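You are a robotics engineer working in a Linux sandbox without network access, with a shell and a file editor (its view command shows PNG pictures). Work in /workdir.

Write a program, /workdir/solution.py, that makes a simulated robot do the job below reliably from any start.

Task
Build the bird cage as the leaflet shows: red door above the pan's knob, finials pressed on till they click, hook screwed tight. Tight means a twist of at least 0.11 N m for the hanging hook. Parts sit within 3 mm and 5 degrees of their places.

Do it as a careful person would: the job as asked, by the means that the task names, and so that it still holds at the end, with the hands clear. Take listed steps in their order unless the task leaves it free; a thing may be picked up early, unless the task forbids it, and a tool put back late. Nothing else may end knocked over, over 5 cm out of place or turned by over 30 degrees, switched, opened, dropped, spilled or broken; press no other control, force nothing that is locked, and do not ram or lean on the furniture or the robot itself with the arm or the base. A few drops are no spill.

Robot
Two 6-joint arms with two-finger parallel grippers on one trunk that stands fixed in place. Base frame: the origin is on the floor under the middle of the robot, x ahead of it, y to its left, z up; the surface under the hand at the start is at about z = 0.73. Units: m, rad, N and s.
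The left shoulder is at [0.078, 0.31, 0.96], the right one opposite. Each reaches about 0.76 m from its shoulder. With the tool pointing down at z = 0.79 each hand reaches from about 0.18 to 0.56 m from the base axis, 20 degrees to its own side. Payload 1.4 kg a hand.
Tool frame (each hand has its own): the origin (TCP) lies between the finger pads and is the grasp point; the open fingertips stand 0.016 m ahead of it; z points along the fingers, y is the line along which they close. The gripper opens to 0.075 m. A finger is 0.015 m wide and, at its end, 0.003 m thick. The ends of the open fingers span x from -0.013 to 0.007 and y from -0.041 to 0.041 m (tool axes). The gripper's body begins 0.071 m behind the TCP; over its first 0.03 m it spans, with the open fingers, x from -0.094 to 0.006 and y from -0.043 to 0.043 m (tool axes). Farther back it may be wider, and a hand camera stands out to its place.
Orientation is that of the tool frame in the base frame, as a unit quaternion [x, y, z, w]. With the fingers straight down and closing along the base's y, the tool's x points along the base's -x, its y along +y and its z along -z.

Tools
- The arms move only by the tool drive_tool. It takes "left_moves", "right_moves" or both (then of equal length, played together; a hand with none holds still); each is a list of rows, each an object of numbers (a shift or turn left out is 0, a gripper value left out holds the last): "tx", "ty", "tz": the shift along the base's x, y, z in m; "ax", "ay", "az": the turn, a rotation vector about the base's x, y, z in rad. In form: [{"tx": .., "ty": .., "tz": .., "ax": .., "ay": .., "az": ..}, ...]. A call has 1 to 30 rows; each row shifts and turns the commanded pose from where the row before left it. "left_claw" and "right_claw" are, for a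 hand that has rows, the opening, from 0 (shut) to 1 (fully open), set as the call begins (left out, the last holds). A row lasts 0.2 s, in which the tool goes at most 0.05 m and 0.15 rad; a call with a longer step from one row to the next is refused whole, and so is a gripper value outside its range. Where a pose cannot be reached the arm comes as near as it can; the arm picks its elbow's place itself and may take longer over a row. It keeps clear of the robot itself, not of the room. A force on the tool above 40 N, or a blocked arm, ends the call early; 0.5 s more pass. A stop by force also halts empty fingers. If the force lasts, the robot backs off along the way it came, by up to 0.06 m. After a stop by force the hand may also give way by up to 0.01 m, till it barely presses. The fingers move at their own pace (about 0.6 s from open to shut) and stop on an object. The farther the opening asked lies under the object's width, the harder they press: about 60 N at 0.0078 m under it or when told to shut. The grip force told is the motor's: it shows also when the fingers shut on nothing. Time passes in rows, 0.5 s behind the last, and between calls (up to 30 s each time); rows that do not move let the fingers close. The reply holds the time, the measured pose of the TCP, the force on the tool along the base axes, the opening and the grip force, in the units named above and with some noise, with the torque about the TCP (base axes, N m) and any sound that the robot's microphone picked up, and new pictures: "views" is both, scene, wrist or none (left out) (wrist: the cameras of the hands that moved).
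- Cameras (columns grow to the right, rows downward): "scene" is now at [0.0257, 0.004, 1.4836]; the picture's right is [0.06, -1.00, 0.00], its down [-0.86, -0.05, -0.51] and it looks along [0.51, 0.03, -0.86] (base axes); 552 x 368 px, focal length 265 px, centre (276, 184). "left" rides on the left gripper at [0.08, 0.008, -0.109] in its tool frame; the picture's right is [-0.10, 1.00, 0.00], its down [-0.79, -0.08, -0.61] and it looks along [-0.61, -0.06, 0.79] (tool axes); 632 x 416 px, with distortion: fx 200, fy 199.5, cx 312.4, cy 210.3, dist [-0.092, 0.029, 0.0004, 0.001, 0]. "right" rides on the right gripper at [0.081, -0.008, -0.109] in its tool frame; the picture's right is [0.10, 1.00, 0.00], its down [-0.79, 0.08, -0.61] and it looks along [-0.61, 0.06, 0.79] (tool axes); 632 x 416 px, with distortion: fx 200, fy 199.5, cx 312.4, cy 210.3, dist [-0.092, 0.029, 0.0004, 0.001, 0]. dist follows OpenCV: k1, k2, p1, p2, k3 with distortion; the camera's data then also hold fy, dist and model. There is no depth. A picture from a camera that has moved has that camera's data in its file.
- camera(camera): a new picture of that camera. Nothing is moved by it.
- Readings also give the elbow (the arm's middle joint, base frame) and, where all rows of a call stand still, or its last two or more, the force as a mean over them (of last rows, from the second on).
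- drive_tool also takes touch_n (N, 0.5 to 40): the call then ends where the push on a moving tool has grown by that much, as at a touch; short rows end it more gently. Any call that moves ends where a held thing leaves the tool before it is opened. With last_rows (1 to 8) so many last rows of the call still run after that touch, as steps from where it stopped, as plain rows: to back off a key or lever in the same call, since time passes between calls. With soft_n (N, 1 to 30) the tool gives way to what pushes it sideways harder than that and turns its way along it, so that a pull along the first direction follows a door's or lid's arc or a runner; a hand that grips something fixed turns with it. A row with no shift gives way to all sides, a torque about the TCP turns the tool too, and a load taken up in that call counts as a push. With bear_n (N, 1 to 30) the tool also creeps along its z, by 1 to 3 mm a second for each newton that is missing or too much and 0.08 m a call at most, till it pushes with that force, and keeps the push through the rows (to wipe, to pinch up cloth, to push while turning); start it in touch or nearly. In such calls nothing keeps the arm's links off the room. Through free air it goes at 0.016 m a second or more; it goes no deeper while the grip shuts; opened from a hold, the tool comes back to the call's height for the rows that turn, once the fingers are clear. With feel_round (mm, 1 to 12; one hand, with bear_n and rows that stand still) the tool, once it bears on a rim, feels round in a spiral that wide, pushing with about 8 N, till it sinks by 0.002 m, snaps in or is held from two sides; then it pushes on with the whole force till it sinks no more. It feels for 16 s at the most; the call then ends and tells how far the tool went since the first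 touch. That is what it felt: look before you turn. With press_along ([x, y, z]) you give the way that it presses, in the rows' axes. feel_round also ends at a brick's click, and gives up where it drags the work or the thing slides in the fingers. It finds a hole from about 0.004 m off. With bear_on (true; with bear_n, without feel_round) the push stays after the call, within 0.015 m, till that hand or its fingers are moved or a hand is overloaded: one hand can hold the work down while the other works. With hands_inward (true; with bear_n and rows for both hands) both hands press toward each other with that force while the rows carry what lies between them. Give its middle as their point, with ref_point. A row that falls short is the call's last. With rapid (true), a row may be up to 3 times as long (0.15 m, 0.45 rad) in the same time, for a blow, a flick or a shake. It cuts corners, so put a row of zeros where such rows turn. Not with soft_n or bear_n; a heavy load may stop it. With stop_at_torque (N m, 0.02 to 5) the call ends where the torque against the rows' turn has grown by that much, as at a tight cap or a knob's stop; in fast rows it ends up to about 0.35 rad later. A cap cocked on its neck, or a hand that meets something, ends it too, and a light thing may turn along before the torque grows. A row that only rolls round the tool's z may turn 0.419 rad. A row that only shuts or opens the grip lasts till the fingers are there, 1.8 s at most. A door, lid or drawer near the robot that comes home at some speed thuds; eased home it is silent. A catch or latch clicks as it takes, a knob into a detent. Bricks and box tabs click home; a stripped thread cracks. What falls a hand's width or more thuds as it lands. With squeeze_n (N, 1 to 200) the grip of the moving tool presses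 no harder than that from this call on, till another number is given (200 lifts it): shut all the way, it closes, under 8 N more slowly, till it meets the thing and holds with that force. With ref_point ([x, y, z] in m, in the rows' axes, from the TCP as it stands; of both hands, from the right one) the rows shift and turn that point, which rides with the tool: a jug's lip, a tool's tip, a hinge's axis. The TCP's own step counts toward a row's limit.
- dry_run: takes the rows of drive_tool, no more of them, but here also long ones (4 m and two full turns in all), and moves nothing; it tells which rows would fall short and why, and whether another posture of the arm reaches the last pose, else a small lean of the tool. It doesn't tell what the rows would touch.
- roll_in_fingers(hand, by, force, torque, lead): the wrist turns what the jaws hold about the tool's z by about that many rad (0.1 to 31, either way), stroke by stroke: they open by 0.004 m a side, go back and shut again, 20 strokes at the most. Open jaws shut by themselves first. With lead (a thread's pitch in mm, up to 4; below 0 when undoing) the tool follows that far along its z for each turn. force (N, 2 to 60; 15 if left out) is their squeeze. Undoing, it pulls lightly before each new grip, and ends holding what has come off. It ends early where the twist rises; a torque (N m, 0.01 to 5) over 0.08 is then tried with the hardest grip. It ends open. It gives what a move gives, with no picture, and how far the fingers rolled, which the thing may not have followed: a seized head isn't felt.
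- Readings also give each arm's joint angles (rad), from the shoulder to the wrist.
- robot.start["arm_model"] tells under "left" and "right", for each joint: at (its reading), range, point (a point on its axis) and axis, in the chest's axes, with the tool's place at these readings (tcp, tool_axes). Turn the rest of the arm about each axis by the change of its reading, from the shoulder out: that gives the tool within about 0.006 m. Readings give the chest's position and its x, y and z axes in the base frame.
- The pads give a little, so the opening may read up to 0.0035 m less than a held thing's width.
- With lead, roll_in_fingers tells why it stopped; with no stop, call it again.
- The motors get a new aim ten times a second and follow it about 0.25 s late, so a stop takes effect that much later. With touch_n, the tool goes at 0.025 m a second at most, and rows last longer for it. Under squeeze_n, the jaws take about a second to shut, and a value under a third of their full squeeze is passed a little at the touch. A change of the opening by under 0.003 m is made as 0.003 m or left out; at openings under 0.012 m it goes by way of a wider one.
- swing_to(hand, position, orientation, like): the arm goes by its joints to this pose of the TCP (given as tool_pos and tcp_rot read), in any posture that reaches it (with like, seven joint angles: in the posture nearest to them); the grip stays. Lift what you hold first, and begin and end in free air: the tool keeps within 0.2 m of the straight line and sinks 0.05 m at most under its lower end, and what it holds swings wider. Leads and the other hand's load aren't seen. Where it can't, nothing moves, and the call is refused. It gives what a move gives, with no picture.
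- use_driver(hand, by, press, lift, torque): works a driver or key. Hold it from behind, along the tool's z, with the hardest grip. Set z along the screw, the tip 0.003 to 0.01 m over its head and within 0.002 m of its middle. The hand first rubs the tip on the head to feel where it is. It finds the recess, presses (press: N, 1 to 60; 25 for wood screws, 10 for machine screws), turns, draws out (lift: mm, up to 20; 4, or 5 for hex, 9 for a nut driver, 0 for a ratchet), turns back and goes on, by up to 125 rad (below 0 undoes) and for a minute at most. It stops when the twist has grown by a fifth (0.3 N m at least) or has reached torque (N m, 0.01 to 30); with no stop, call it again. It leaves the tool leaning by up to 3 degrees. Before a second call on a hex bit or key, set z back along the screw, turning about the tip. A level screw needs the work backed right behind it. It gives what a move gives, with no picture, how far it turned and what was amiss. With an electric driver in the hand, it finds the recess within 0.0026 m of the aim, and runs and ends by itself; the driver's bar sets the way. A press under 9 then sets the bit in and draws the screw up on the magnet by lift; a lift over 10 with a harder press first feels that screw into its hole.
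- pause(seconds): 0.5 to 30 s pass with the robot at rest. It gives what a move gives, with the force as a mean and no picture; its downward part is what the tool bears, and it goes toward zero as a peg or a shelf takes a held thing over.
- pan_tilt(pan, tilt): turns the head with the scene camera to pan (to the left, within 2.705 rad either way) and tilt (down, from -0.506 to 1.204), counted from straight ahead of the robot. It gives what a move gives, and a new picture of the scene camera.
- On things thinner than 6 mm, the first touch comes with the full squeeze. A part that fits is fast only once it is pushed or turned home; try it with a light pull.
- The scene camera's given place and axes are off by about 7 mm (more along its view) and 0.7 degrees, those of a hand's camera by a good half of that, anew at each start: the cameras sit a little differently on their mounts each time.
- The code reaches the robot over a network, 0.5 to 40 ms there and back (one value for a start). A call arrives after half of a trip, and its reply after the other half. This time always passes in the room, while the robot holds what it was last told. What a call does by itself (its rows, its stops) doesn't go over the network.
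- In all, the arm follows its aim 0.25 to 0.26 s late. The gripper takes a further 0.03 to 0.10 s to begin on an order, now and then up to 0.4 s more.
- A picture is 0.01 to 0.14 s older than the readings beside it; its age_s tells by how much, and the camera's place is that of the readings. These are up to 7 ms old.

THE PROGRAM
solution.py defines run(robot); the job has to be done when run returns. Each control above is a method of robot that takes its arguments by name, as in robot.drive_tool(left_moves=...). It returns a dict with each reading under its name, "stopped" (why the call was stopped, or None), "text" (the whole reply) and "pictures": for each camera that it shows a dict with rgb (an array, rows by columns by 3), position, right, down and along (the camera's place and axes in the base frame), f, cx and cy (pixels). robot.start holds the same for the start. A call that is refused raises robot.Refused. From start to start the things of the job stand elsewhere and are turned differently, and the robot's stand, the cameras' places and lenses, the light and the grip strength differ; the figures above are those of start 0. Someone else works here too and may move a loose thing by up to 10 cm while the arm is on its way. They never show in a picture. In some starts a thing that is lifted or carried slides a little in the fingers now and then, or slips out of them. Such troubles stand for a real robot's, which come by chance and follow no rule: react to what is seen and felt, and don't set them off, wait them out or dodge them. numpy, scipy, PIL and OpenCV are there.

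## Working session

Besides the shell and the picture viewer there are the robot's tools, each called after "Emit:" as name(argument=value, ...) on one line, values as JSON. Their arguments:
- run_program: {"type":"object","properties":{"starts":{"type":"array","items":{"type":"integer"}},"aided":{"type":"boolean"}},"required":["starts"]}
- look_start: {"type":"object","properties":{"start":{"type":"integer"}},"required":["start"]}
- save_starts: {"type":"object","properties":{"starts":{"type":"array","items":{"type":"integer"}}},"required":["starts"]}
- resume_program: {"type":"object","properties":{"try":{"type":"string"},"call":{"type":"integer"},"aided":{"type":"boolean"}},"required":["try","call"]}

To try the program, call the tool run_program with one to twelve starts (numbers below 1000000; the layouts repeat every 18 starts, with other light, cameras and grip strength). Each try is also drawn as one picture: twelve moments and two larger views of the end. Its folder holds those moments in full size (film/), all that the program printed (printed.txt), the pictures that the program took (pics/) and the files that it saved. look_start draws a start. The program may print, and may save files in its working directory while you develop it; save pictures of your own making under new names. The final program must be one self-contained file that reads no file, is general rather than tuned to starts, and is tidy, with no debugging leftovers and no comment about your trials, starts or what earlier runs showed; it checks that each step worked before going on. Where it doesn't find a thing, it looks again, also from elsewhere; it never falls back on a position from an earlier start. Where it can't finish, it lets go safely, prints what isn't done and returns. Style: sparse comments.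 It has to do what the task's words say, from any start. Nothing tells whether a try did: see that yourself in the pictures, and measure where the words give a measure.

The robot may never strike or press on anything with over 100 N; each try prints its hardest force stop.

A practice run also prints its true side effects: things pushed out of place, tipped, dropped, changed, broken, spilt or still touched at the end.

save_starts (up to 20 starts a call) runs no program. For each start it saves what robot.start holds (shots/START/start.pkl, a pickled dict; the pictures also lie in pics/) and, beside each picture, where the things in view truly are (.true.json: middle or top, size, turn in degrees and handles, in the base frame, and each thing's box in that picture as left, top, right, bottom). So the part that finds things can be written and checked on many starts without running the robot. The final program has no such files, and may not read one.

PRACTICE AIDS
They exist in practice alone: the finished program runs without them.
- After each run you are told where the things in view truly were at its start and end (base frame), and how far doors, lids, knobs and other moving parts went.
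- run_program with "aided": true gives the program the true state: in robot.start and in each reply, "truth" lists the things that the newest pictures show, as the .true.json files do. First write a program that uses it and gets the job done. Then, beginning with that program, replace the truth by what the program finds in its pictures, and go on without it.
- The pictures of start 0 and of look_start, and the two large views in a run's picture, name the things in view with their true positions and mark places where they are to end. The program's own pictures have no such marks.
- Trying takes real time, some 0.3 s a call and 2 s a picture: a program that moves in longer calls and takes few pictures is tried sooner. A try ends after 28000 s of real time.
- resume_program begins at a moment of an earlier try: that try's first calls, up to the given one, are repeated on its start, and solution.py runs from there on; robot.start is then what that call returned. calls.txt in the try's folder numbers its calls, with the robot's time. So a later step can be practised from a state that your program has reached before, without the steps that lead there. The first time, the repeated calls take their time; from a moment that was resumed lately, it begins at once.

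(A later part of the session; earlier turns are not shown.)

```bash
cd /workdir && cat src/h_hand.py src/i_grip.py src/e_world.py
```

```text
# ---------------------------------------------------------------- moving a hand

ROW_KEYS = ('tx', 'ty', 'tz', 'ax', 'ay', 'az')
DEADBAND = np.array([2.6, 4.7, 3.8, 2.7, 4.0, 3.0]) * 1e-3


class Trouble(Exception):
    """A step has not worked."""


def row(shift=(0, 0, 0), turn=(0, 0, 0)):
    return dict(zip(ROW_KEYS, map(float, np.r_[shift, turn])))


def row_between(A, B):
    return row(B[:3, 3] - A[:3, 3], rotvec(B[:3, :3] @ A[:3, :3].T))


def steps_between(A, B, step, turn):
    return 1 + int(max(np.linalg.norm(B[:3, 3] - A[:3, 3]) / step, np.linalg.norm(rotvec(B[:3, :3] @ A[:3, :3].T)) / turn))


class Rig:
    """The robot and the world as it is known."""

    def __init__(self, robot):
        self.robot, self.world = robot, World(robot.start)
        self.reply, self.heard = robot.start, ''

    def call(self, name, **arguments):
        try:
            self.reply = getattr(self.robot, name)(**arguments)
        except self.robot.Refused as refusal:
            raise Trouble(f'{name} was refused: {refusal}')
        self.heard += self.reply['text']
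        for side, arm in self.world.arms.items():
            if side + '_joint angles' in self.reply:
                arm.read(self.reply)
        return self.reply

    def picture(self, camera):
        return Picture(camera, self.call('camera', camera=camera)['pictures'][camera])


class Hand:
    def __init__(self, rig, side):
        self.rig, self.side, self.world = rig, side, rig.world
        self.arm = self.world.arms[side]
        self.goal, self.lead, self.strain = self.arm.q.copy(), np.zeros(6), np.zeros(6)
        self.force, self.torque = np.zeros((2, 3))
        self.picture = self.held = self.choice = None
        self.grip_width = 0.0

    @property
    def pose(self):
        return self.arm.pose

    @property
    def aimed(self):
        return self.arm.chain.tool(self.arm.true_joints(self.goal))

    def drive(self, rows, width=None, **options):
        """Plays rows; True if they ran to their end."""
        if width is not None:
            options[self.side + '_claw'] = float(np.clip(width / OPEN_WIDTH, 0, 1))
        for k in range(0, len(rows), 30):
            reply = self.rig.call('drive_tool', **{self.side + '_moves': rows[k:k + 30]}, views='none', **options)
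            self.force, self.torque = (np.array(reply[self.side + key]) for key in ('_force', '_torque'))
            if self.held and self.arm.width < self.grip_width - 0.003:
                self.lose()
            if 'would meet' in reply['text']:
                self.goal, self.world.berth = self.arm.q.copy(), self.world.berth + 0.012
                raise Trouble(f'the {self.side} arm came too near the robot')
            if reply['stopped'] or 'out of reach' in reply['text']:
                return False
        return True

    def shut(self, squeeze=200):
        self.drive([row()], width=0, squeeze_n=squeeze)
        self.grip_width = self.arm.width

    def open(self, width):
        self.held, self.arm.load = None, 0.0
        self.drive([row()], width=width)

    def lose(self):
        thing, self.held, self.arm.load = self.held, None, 0.0
        self.goal, self.strain = self.arm.q.copy(), np.zeros(6)
        self.world.attach(thing, self.world.table)
        thing.astray = True
        raise Trouble(f'the {thing.kind.name} slipped out')

    def follow(self, Q, pauses=(), trust=1.0, push=None, **options):
        """Goes through postures, each a row apart. The command leads each joint by its friction.

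        'trust' is the share of the remaining error that is put down to the arm and not to a touch.
        'push' are joint torques to build up on the way."""
        goal, lead, command, rows = self.goal, self.lead, self.goal + self.lead + self.strain, []
        strain = np.zeros(6) if push is None else push / STIFFNESS
        Q = list(Q) + [Q[-1]] * int(np.abs(strain - self.strain).max() / 0.03 + 1 - len(Q))
        for k, (q, bent) in enumerate(zip(Q, np.linspace(self.strain, strain, len(Q) + 1)[1:])):
            goal, lead = q, np.clip(lead + 4 * (q - goal), -DEADBAND, DEADBAND)
            before, command = command, goal + lead + bent
            rows += [row_between(*self.arm.chain.tool([before, command]))] + [row()] * (k in pauses)
        done = self.drive(rows + [row()], **options)
        self.goal, self.lead, self.strain = goal + (trust if done else 1) * (self.arm.q - goal), lead, strain * done
        return done

    def go(self, goal, width=None, skip=()):
        """Travels to a posture along a clear path."""
        space = Space(self.world, self.arm, max(self.arm.width, width or 0), skip)
        corners = space.path(self.arm.q, goal) if joint_room(goal) > 0 else None
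        if corners is None:
            raise Trouble(f'no clear way for the {self.side} hand')
        Q, pauses = [], []
        for a, b in zip([self.goal] + corners, corners):
            fine = self.arm.chain.tool(np.linspace(a, b, 9))
            count = max(np.abs(b - a).max() / 0.16, np.linalg.norm(np.diff(fine[:, :3, 3], axis=0), axis=1).max() * 8 / 0.036,
                        max(np.linalg.norm(rotvec(A[:3, :3].T @ B[:3, :3])) for A, B in zip(fine, fine[1:])) * 8 / 0.12)
            Q += list(np.linspace(a, b, int(count) + 2)[1:])
            pauses.append(len(Q) - 1)
        if not self.follow(Q, pauses, width=width):
            raise Trouble(f'the {self.side} hand was stopped on its way')

    def travel(self, T, **options):
        self.go(self.arm.aim(T), **options)

    def line(self, *goals, step=0.015, turn=0.08, force=None, point=(0, 0, 0), trust=0.4, **options):
        """Moves the tool on straight lines through some poses, and ends pushing with a force at a point of it."""
        Q = []
        for A, B in zip((self.aimed,) + goals, goals):
            count = steps_between(A, B, step, min(turn, 10 * step))
            Q += [self.arm.aim(between(A, B, (k + 1) / count)) for k in range(count)]
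        if joint_room(np.array(Q)).min() < -0.005:
            raise Trouble(f'out of reach for the {self.side} hand')
        if force is None:
            return self.follow(Q, trust=trust, **options)
        return self.follow(Q, trust=0, push=self.arm.chain.torques(Q[-1], force, point), **options)

    def look(self, *watch):
        self.picture = self.rig.picture(self.side)
        self.world.see(self.picture, watch)


# ---------------------------------------------------------------- ways to hold each part

class Grips:
    """Tool poses in a part's frame. Sizes in mm: the fingertips go 'depth' below the spot between the pads."""

    def __init__(self, kind, spots, tilts, best_tilt, depth, width, lift, entry, gap=8, squeeze=200, flat=True):
        self.width, self.opening = width * MM, (width + 2 * gap) * MM
        self.lift, self.entry, self.squeeze, self.flat = lift * MM, entry * MM, squeeze, flat
        balls, found = hand_balls(self.opening), []
        for spot, azimuths in spots:
            for azimuth in azimuths:
                for tilt in tilts:
                    s, c = np.sin(np.radians(tilt)), np.cos(np.radians(tilt))
                    bite = (depth - 5.2 * abs(s)) / (c + 0.37 * abs(s))
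                    frame = at(*spot, azimuth)
                    G = frame @ pose(ry(-tilt) @ DOWN) @ at(0.37 * bite - 1, 0, bite - 16)
                    away = unit(UP - G[:3, 2])
                    if all((kind.distance(apply(G, balls[:, :3]) + d * away) - balls[:, 3]).min() > 0.0004 for d in (0, 0.02, 0.04)):
                        found.append((G, frame, away, 0.003 * abs(tilt - best_tilt)))
        self.poses, self.frames, self.aways, self.costs = (np.array(a) for a in zip(*found))


def make_grips():
    around, ends, square = range(0, 360, 15), (0, 180), (0, 90, 180, 270)
    panel = dict(tilts=(15, 25, 35, 45, 55, 65), best_tilt=35, depth=17, width=5.8, lift=42, entry=125.5, gap=9)
    grips = {
        BASE: Grips(BASE, [((90 * s, y, 43), (90, 270)) for s in SIGNS for y in (-40, 0, 40)] + [((0, 71 * s, 36), ends) for s in SIGNS],
                    (0, 15, 30, 45, 55), 30, 5, 25, 0, 0),
        PAN: Grips(PAN, [((x, -72.5, 13.4), ends) for x in (-45, -30, 30, 45)], (0, 10, 20, 30, 40, 50), 20, 8, 5.5, 45, 0, gap=7),
        GRATE: Grips(GRATE, [((40 * s, 0, 12.5), around) for s in SIGNS], (0, 15, 30, 45), 20, 5, 41.4, 45, 10.6, gap=7, flat=False),
        CUP: Grips(CUP, [((0, 0, 27), around)], (0, 15, 30, 45), 25, 12, 36, 45, 9, gap=7, squeeze=14, flat=False),
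        POST: Grips(POST, [((0, 0, z), square) for z in (130, 150)], (20, 30, 40, 50, 60), 45, 16, 21.4, 48, 31.5, gap=7),
        PERCH: Grips(PERCH, [((x, 0, 0), ends) for x in (-20, 0, 20)], (10, 15, 20, 30, 40), 15, 7.5, 9.8, 40, 52, gap=7),
        ROOF: Grips(ROOF, [((0, 0, 42), around)], (0, 15, 30, 45), 25, 8, 27.8, 45, 21.5, flat=False),
        FINIAL: Grips(FINIAL, [((0, 0, 10), around)], (10, 20, 30, 40, 50), 15, 5.5, 17.8, 35, 13.5, gap=7, flat=False),
        HOOK: Grips(HOOK, [((0, 0, 10.5), (0, 180, -15, 15, 165, 195, -30, 30, 150, 210))], (20, 30, 40), 25, 6, 26, 35, 11, gap=10, flat=False),
    }
    for kind in (SHORT, LONG, DOOR):
        grips[kind] = Grips(kind, [((x, 0, 132), ends) for x in (-40, -20, 0, 20, 40)], **panel)
    return grips


class Choice:
    """One hand, one grip and one of the equivalent seats."""

    def __init__(self, hand, grips, index, seat, score):
        self.hand, self.grips, self.index, self.seat, self.score = hand, grips, index, seat, score
        self.pose, self.frame, self.away = grips.poses[index], grips.frames[index], grips.aways[index]


def choices(hand, thing, grips, sources, targets, push=0.0, enough=20):
    """Grips for carrying a part through some poses, the best first.

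    'sources' are the poses of the part where it is taken, from its resting place on. 'targets' lists
    (seat, poses) in the same way for every place it may go to, from the final pose outward.
    A hand that holds the part already is left with its grip."""
    def postures(poses):
        T = np.array([X @ grips.poses for X in poses])
        away = grips.aways @ poses[0][:3, :3].T
        return hand.arm.reach(np.r_[T, [moved(T[0], d * away) for d in (0.02, 0.05)]])

    skip = [t for t in hand.world.things if t.rides_on(thing)]
    space = Space(hand.world, hand.arm, grips.opening, skip, np.zeros((0, 3)), alone=True)
    taking = postures(sources) if sources else None
    leaving = [postures(poses) for _, poses in targets]
    room = np.array([joint_room(np.r_[Q, Q[:1] + hand.arm.chain.torques(Q[:1], -push * UP) / STIFFNESS]).min(0) for Q in leaving])
    if sources:
        room = np.minimum(room, joint_room(taking).min(0))
    allowed, least_gap = room > 0.03, 0.0008
    if hand.held is thing and not sources:
        allowed, least_gap = (room > 0) & (np.arange(len(grips.poses)) == hand.choice.index), 1e-5
    rough = np.where(allowed, np.minimum(room, 0.25) - grips.costs, -np.inf)
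    found, gaps = [], {}
    for target, index in zip(*np.unravel_index(np.argsort(-rough, axis=None), rough.shape)):
        if len(found) >= enough or not np.isfinite(rough[target, index]):
            break
        if index not in gaps:
            gaps[index] = space.clearance(taking[:, index]).min() if sources else FAR
        if gaps[index] > least_gap:
            both = np.array([gaps[index], space.clearance(leaving[target][:, index]).min()])
            if both.min() > least_gap:
                score = rough[target, index] + 0.15 * np.log(np.minimum(both, 0.012) / 0.012).sum()
                found.append(Choice(hand, grips, index, targets[target][0], score))
    return sorted(found, key=lambda c: -c.score)


def choose(hands, *task, **options):
    return max((c for hand in hands for c in choices(hand, *task, **options)[:1]), key=lambda c: c.score, default=None)


def choose_relay(firsts, seconds, thing):
    """One of the first grips, one of the second and a pose at which a part can change from the one to the other; or None."""
    if not firsts or not seconds:
        return None
    giver, taker, grips = firsts[0].hand, seconds[0].hand, firsts[0].grips
    world, balls = giver.world, hand_balls(grips.opening)
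    places = np.array([pose(rz(yaw), (x, y, z - thing.kind.high[2])) for x in (0.3, 0.35, 0.4, 0.45, 0.5) for y in (-0.06, 0, 0.06)
                       for z in (0.9, 1.0, 1.06, 1.12) for yaw in range(0, 360, 15)])
    radii = np.tile(balls[:, 3], 2)

    def postures(c):
        T = places @ c.pose
        Q = c.hand.arm.reach(np.array([moved(T, d * places[:, :3, :3] @ c.away) for d in (0, 0.025, 0.05)]))
        return c, Q, joint_room(Q).min(0), np.concatenate([apply(moved(c.pose, d * c.away), balls[:, :3]) for d in (0, 0.025)])

    found = []
    for (a, Qa, room_a, Pa), (b, Qb, room_b, Pb) in product(map(postures, firsts), map(postures, seconds)):
        room = np.minimum(room_a, room_b)
        if room.max() > 0.05 and (cdist(Pa, Pb) - radii[:, None] - radii - (0.02 + world.berth) * (radii > 0)).min() > 0.008:
            found += [(min(room[k], 0.25) + a.score + b.score - 0.2 * places[k, 2, 3], a, b, k, Qa[:, k], Qb[:, k])
                      for k in np.flatnonzero(room > 0.05)]
    for _, a, b, k, Qa, Qb in sorted(found, key=lambda f: -f[0])[:3000]:
        giving = Space(world, giver.arm, grips.opening, [thing], apply(inv(a.pose), thing.kind.points), alone=True)
        if giving.clearance(Qa[0])[0] > 0.035:
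            taking = Space(world, taker.arm, grips.opening, [thing], np.zeros((0, 3)), alone=True)
            if taking.clearance(Qb).min() > 0.03:
                taking.avoid(giver.arm, Qa[0], grips.opening)
                if taking.clearance(Qb).min() > 0.008:
                    return a, b, places[k]
    return None


# ---------------------------------------------------------------- what is known about the scene

TABLE_Z = 0.73


class Thing:
    """A pose relative to a parent; its uncertainty sits in the world's covariance."""

    def __init__(self, world, kind, parent, local, sd):
        self.world, self.kind, self.parent, self.local = world, kind, parent, local
        self.slots = world.enlist(self, sd)
        self.points, self.fit = 0, 0.0
        self.seated = self.astray = False
        self.home, self.votes, self.turned = None, {}, 0

    @property
    def pose(self):
        return self.local if self.parent is None else self.parent.pose @ self.local

    @property
    def in_hand(self):
        return isinstance(self.parent, Linkage)

    def jacobian(self):
        J = np.zeros((6, len(self.world.cov))) if self.parent is None else adjoint(inv(self.local)) @ self.parent.jacobian()
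        J[:, self.slots] += np.eye(6)
        return J

    def nudge(self, step):
        self.local = self.local @ twist(step)

    def rides_on(self, other):
        return self is other or (isinstance(self.parent, Thing) and self.parent.rides_on(other)) or self.parent is other


class Linkage:
    """Where a hand truly is: each joint has an unknown offset, gain, sag and a small wandering error."""

    WANDER = 0.003

    def __init__(self, world, start, side):
        self.world, self.side, self.chain = world, side, Chain(start, side)
        sag = (0, 0.002, 0.003, 0.01, 0.01, 0.01)
        self.slots = world.enlist(self, np.r_[np.full(6, 0.035), np.full(6, 0.012), sag, np.full(6, self.WANDER)])
        self.errors = np.zeros((4, 6))
        self.q, self.width = None, OPEN_WIDTH
        self.load = 0.0

    def read(self, reply):
        q = self.chain.joints(reply[self.side + '_joint angles'])
        T = self.chain.tool(q)
        J = T[:3, :3] @ self.chain.jacobian(q)[:3]
        q = q + J.T @ np.linalg.solve(J @ J.T + 0.02 * np.eye(3), reply[self.side + '_tool_pos'] - T[:3, 3])
        if self.q is not None:
            kept = np.exp(-np.linalg.norm(q - self.q) / 1.2)
            wander, cov = self.slots[18:], self.world.cov
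            self.errors[3] *= kept
            cov[wander] *= kept
            cov[:, wander] *= kept
            cov[wander, wander] += (1 - kept ** 2) * self.WANDER ** 2
        self.q, self.width = q, reply[self.side + '_gripper_width']

    def terms(self, q):
        return np.array([np.ones(6), q - (0, 0.4, 1.8, 0.4, 0, 0), self.chain.gravity(q, self.load), np.ones(6)])

    def true_joints(self, q):
        return q + (self.terms(q) * self.errors).sum(0)

    def bias(self, Q):
        """Quick estimate of the errors at many postures."""
        return self.true_joints(self.q) - self.q + (Q - self.q) * self.errors[1]

    def reach(self, T):
        """Readings at which the tool is about at these poses."""
        Q = self.chain.solve(T)
        return Q - self.bias(Q)

    def aim(self, T):
        q = self.reach(T)
        return q + self.chain.solve(T) - self.true_joints(q)

    @property
    def pose(self):
        return self.chain.tool(self.true_joints(self.q))

    def jacobian(self):
        J = np.zeros((6, len(self.world.cov)))
        J[:, self.slots] = np.tile(self.chain.jacobian(self.true_joints(self.q)), 4) * self.terms(self.q).ravel()
        return J

    def nudge(self, step):
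        self.errors += step.reshape(4, 6)

    def bodies(self):
        T, points, _ = self.chain.frames(self.true_joints(self.q))
        fingers = [(mesh, T @ shift(0, s * self.width / 2, 0)) for mesh, s in zip(FINGER_MESHES, SIGNS)]
        links = [(LINK_MESH, pose(Rotation.align_vectors([b - a], [UP])[0].as_matrix(), a)) for a, b in zip(points[1:3], points[2:4])]
        return fingers + [(PALM_MESH, T)] + links


class World:
    """One Kalman filter over the arms, the cameras and the things, fed by edges in the pictures."""

    def __init__(self, start):
        self.cov, self.nodes, self.things, self.fences = np.zeros((0, 0)), [], [], []
        self.berth = 0.0
        self.table = Thing(self, None, None, shift(0, 0, TABLE_Z), spread(0, 0, 4, 0.1, 0.1, 0))
        self.head = Thing(self, None, None, EYE, np.zeros(6))
        self.cameras = {'scene': Thing(self, None, self.head, EYE, spread(5, 5, 8, 0.6, 0.6, 0.6))}
        self.arms = {side: Linkage(self, start, side) for side in ('left', 'right')}
        for side, arm in self.arms.items():
            arm.read(start)
            mount = inv(arm.pose) @ Picture(side, start['pictures'][side]).read
            self.cameras[side] = Thing(self, None, arm, mount, spread(2.5, 2.5, 4.2, 0.4, 0.4, 0.4))

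    def enlist(self, node, sd):
        n = len(self.cov)
        self.cov = np.pad(self.cov, (0, len(sd)))
        self.cov[n:, n:] = np.diag(np.square(sd))
        self.nodes.append(node)
        return np.arange(n, n + len(sd))

    def add(self, kind, parent, local, sd):
        self.things.append(Thing(self, kind, parent, local, sd))
        return self.things[-1]

    def of_kind(self, *kinds):
        return [t for t in self.things if t.kind in kinds]

    def nudge(self, step):
        for node in self.nodes:
            node.nudge(step[node.slots])

    def relative(self, thing, other):
        """Pose of a thing in another's frame, and its Jacobian as a twist in the thing's own frame."""
        M = inv(other.pose) @ thing.pose
        return M, thing.jacobian() - adjoint(inv(M)) @ other.jacobian()

    def attach(self, thing, parent):
        thing.local, J = self.relative(thing, parent)
        thing.parent = parent
        self.cov[thing.slots] = J @ self.cov
        self.cov[:, thing.slots] = self.cov @ J.T

    def reframe(self, thing, change):
        """Gives a thing a new frame, such as one turned round, without changing what is known."""
        A = adjoint(inv(change))
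        thing.local = thing.local @ change
        self.cov[thing.slots] = A @ self.cov[thing.slots]
        self.cov[:, thing.slots] = self.cov[:, thing.slots] @ A.T

    def put(self, thing, parent, local, sd):
        thing.parent, thing.local = parent, local
        self.cov[thing.slots] = self.cov[:, thing.slots] = 0
        self.shake(thing, sd)

    def shake(self, thing, sd, about=EYE):
        root = adjoint(about) * sd
        self.cov[np.ix_(thing.slots, thing.slots)] += root @ root.T

    def measure(self, H, residual, sd):
        K = self.cov @ H.T @ np.linalg.inv(H @ self.cov @ H.T + np.diag(np.square(sd)))
        self.nudge(K @ residual)
        self.cov -= K @ H @ self.cov

    def tie(self, thing, other, wanted, sd, about=EYE):
        """Takes as known, within sd at the frame 'about' on the thing, that it has this pose in the other's frame."""
        M, J = self.relative(thing, other)
        self.measure(adjoint(inv(about)) @ J, untwist(inv(M @ about) @ wanted @ about), sd)

    def doubt(self, thing, other, about=EYE):
        H = adjoint(inv(about)) @ self.relative(thing, other)[1]
        return np.sqrt(np.maximum(np.diag(H @ self.cov @ H.T), 0))

    def camera_pose(self, pic):
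        if pic.camera == 'scene':
            self.head.local = pic.read
        return self.cameras[pic.camera].pose

    def bodies(self, pic):
        """Everything that may show in a picture: the things, then the fingers beside the camera, then the rest."""
        arms = sorted(self.arms.values(), key=lambda arm: arm.side != pic.camera)
        view = inv(self.camera_pose(pic))
        found = [(t.kind.mesh, t.pose) for t in self.things] + arms[0].bodies() + arms[1].bodies()
        return [(mesh, view @ M) for mesh, M in found]

    def outline(self, pic, spacing, only=None):
        """Edge points, and for each body the Jacobian of its twist in the camera's frame."""
        camera, n = self.cameras[pic.camera], len(self.things)
        nodes = self.things + ([] if pic.camera == 'scene' else [camera.parent] * 2)
        wanted = range(len(nodes)) if only is None else [self.things.index(t) for t in only]
        outline = Outline(pic, self.bodies(pic), wanted, spacing)
        outline.usable = (outline.body < n) | outline.step
        shown, outline.slot = np.unique(outline.body, return_inverse=True)
        outline.nodes = [nodes[k] for k in shown]
        view, moved = inv(camera.pose), camera.jacobian()
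        outline.frames = [view @ node.pose for node in outline.nodes]
        outline.H = np.array([adjoint(M) @ node.jacobian() - moved for node, M in zip(outline.nodes, outline.frames)])
        return outline

    def match(self, pic, done, spacing, search):
        """One round of fitting. 'done' is the correction made so far from this picture; the new total is returned."""
        o = self.outline(pic, spacing)
        if len(o.uv) < 20:
            return done, None
        H = o.H.reshape(-1, len(self.cov))
        S = H @ self.cov @ H.T
        for k, M in enumerate(o.frames):
            flaw = adjoint(M) * spread(0.25, 0.25, 0.25, 0.1, 0.1, 0.1)
            S[6 * k:6 * k + 6, 6 * k:6 * k + 6] += flaw @ flaw.T
        root = np.linalg.cholesky(S + 1e-12 * np.eye(len(S)))
        A = np.zeros((len(o.uv), len(S)))
        for k in range(len(o.nodes)):
            A[o.slot == k] = o.gain[o.slot == k] @ root[6 * k:6 * k + 6]
        z = np.linalg.solve(root, H @ done)
        reach = np.percentile(np.linalg.norm(A, axis=1), 90)
        o.scan(np.clip(3 * reach + 3, 6, 60) if search else 6)
        o.offset += (A @ z)[:, None]
        if search and reach > 1.5:
            z = o.search(A, 1000 if reach < 5 else 5000)
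        else:
            z = o.settle(A, z, (2.5, 2, 1.5, 1.2, 1))
        gain = self.cov @ np.linalg.solve(root, H).T
        self.nudge(gain @ z - done)
        weight = o.pull(A @ z, 1.0)[1]
        o.information, o.state_gain = (A.T * weight / 2.0 ** 2) @ A, gain
        o.agreement = o.agree(A @ z)
        return gain @ z, o

    def see(self, pic, watch=()):
        """Updates all poses from a picture. Watched things may have been knocked or may have slipped."""
        done, o = self.match(pic, np.zeros(len(self.cov)), 6, True)
        for thing in watch:
            done = self.follow(pic, thing, done)
        for _ in range(4):
            before = done
            done, o = self.match(pic, done, 3.5, False)
            if o is None or np.abs((o.gain * (o.H @ (done - before))[o.slot]).sum(1)).max() < 2:
                break
        for thing in self.things:
            thing.points, thing.fit = 0, 0.0
        if o is None:
            return
        eye = np.eye(len(o.information))
        self.cov -= o.state_gain @ (eye - np.linalg.inv(eye + o.information)) @ o.state_gain.T
        self.cov = (self.cov + self.cov.T) / 2
        for k, node in enumerate(o.nodes):
            if isinstance(node, Thing):
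                node.points, node.fit = (o.slot == k).sum(), o.agreement[o.slot == k].mean()

    def try_out(self, pic, thing, root):
        """Which of a thing's edge points are found where it is, and which at the best place within a spread; the step to there."""
        o = self.outline(pic, 4, [t for t in self.things if t.rides_on(thing)])
        if len(o.uv) < 25:
            return np.zeros(1), np.zeros(1), np.zeros(6)
        A = o.gain @ adjoint(inv(self.camera_pose(pic)) @ thing.pose) @ root
        o.scan(np.clip(3 * np.linalg.norm(A, axis=1).max(), 6, 40))
        z = o.search(A, 1500)
        return o.agree(0 * A[:, 0]), o.agree(A @ z), root @ z

    def follow(self, pic, thing, done):
        """Tests whether a thing sits markedly better a little way off, and if so moves it there."""
        if thing.in_hand:
            about, sd = pose(None, inv(thing.local)[:3, 3]), spread(2.5, 2.5, 3, 4, 4, 4)
        else:
            about, sd = EYE, spread(6, 6, 1, 0.7, 0.7, 4)
        still, moved, step = self.try_out(pic, thing, adjoint(about) * sd)
        if moved.mean() > still.mean() + 0.08 + 0.8 / np.sqrt(len(moved)):
            self.shake(thing, sd, about)
            thing.nudge(step)
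            done = done.copy()
            done[thing.slots] += step
        return done
```

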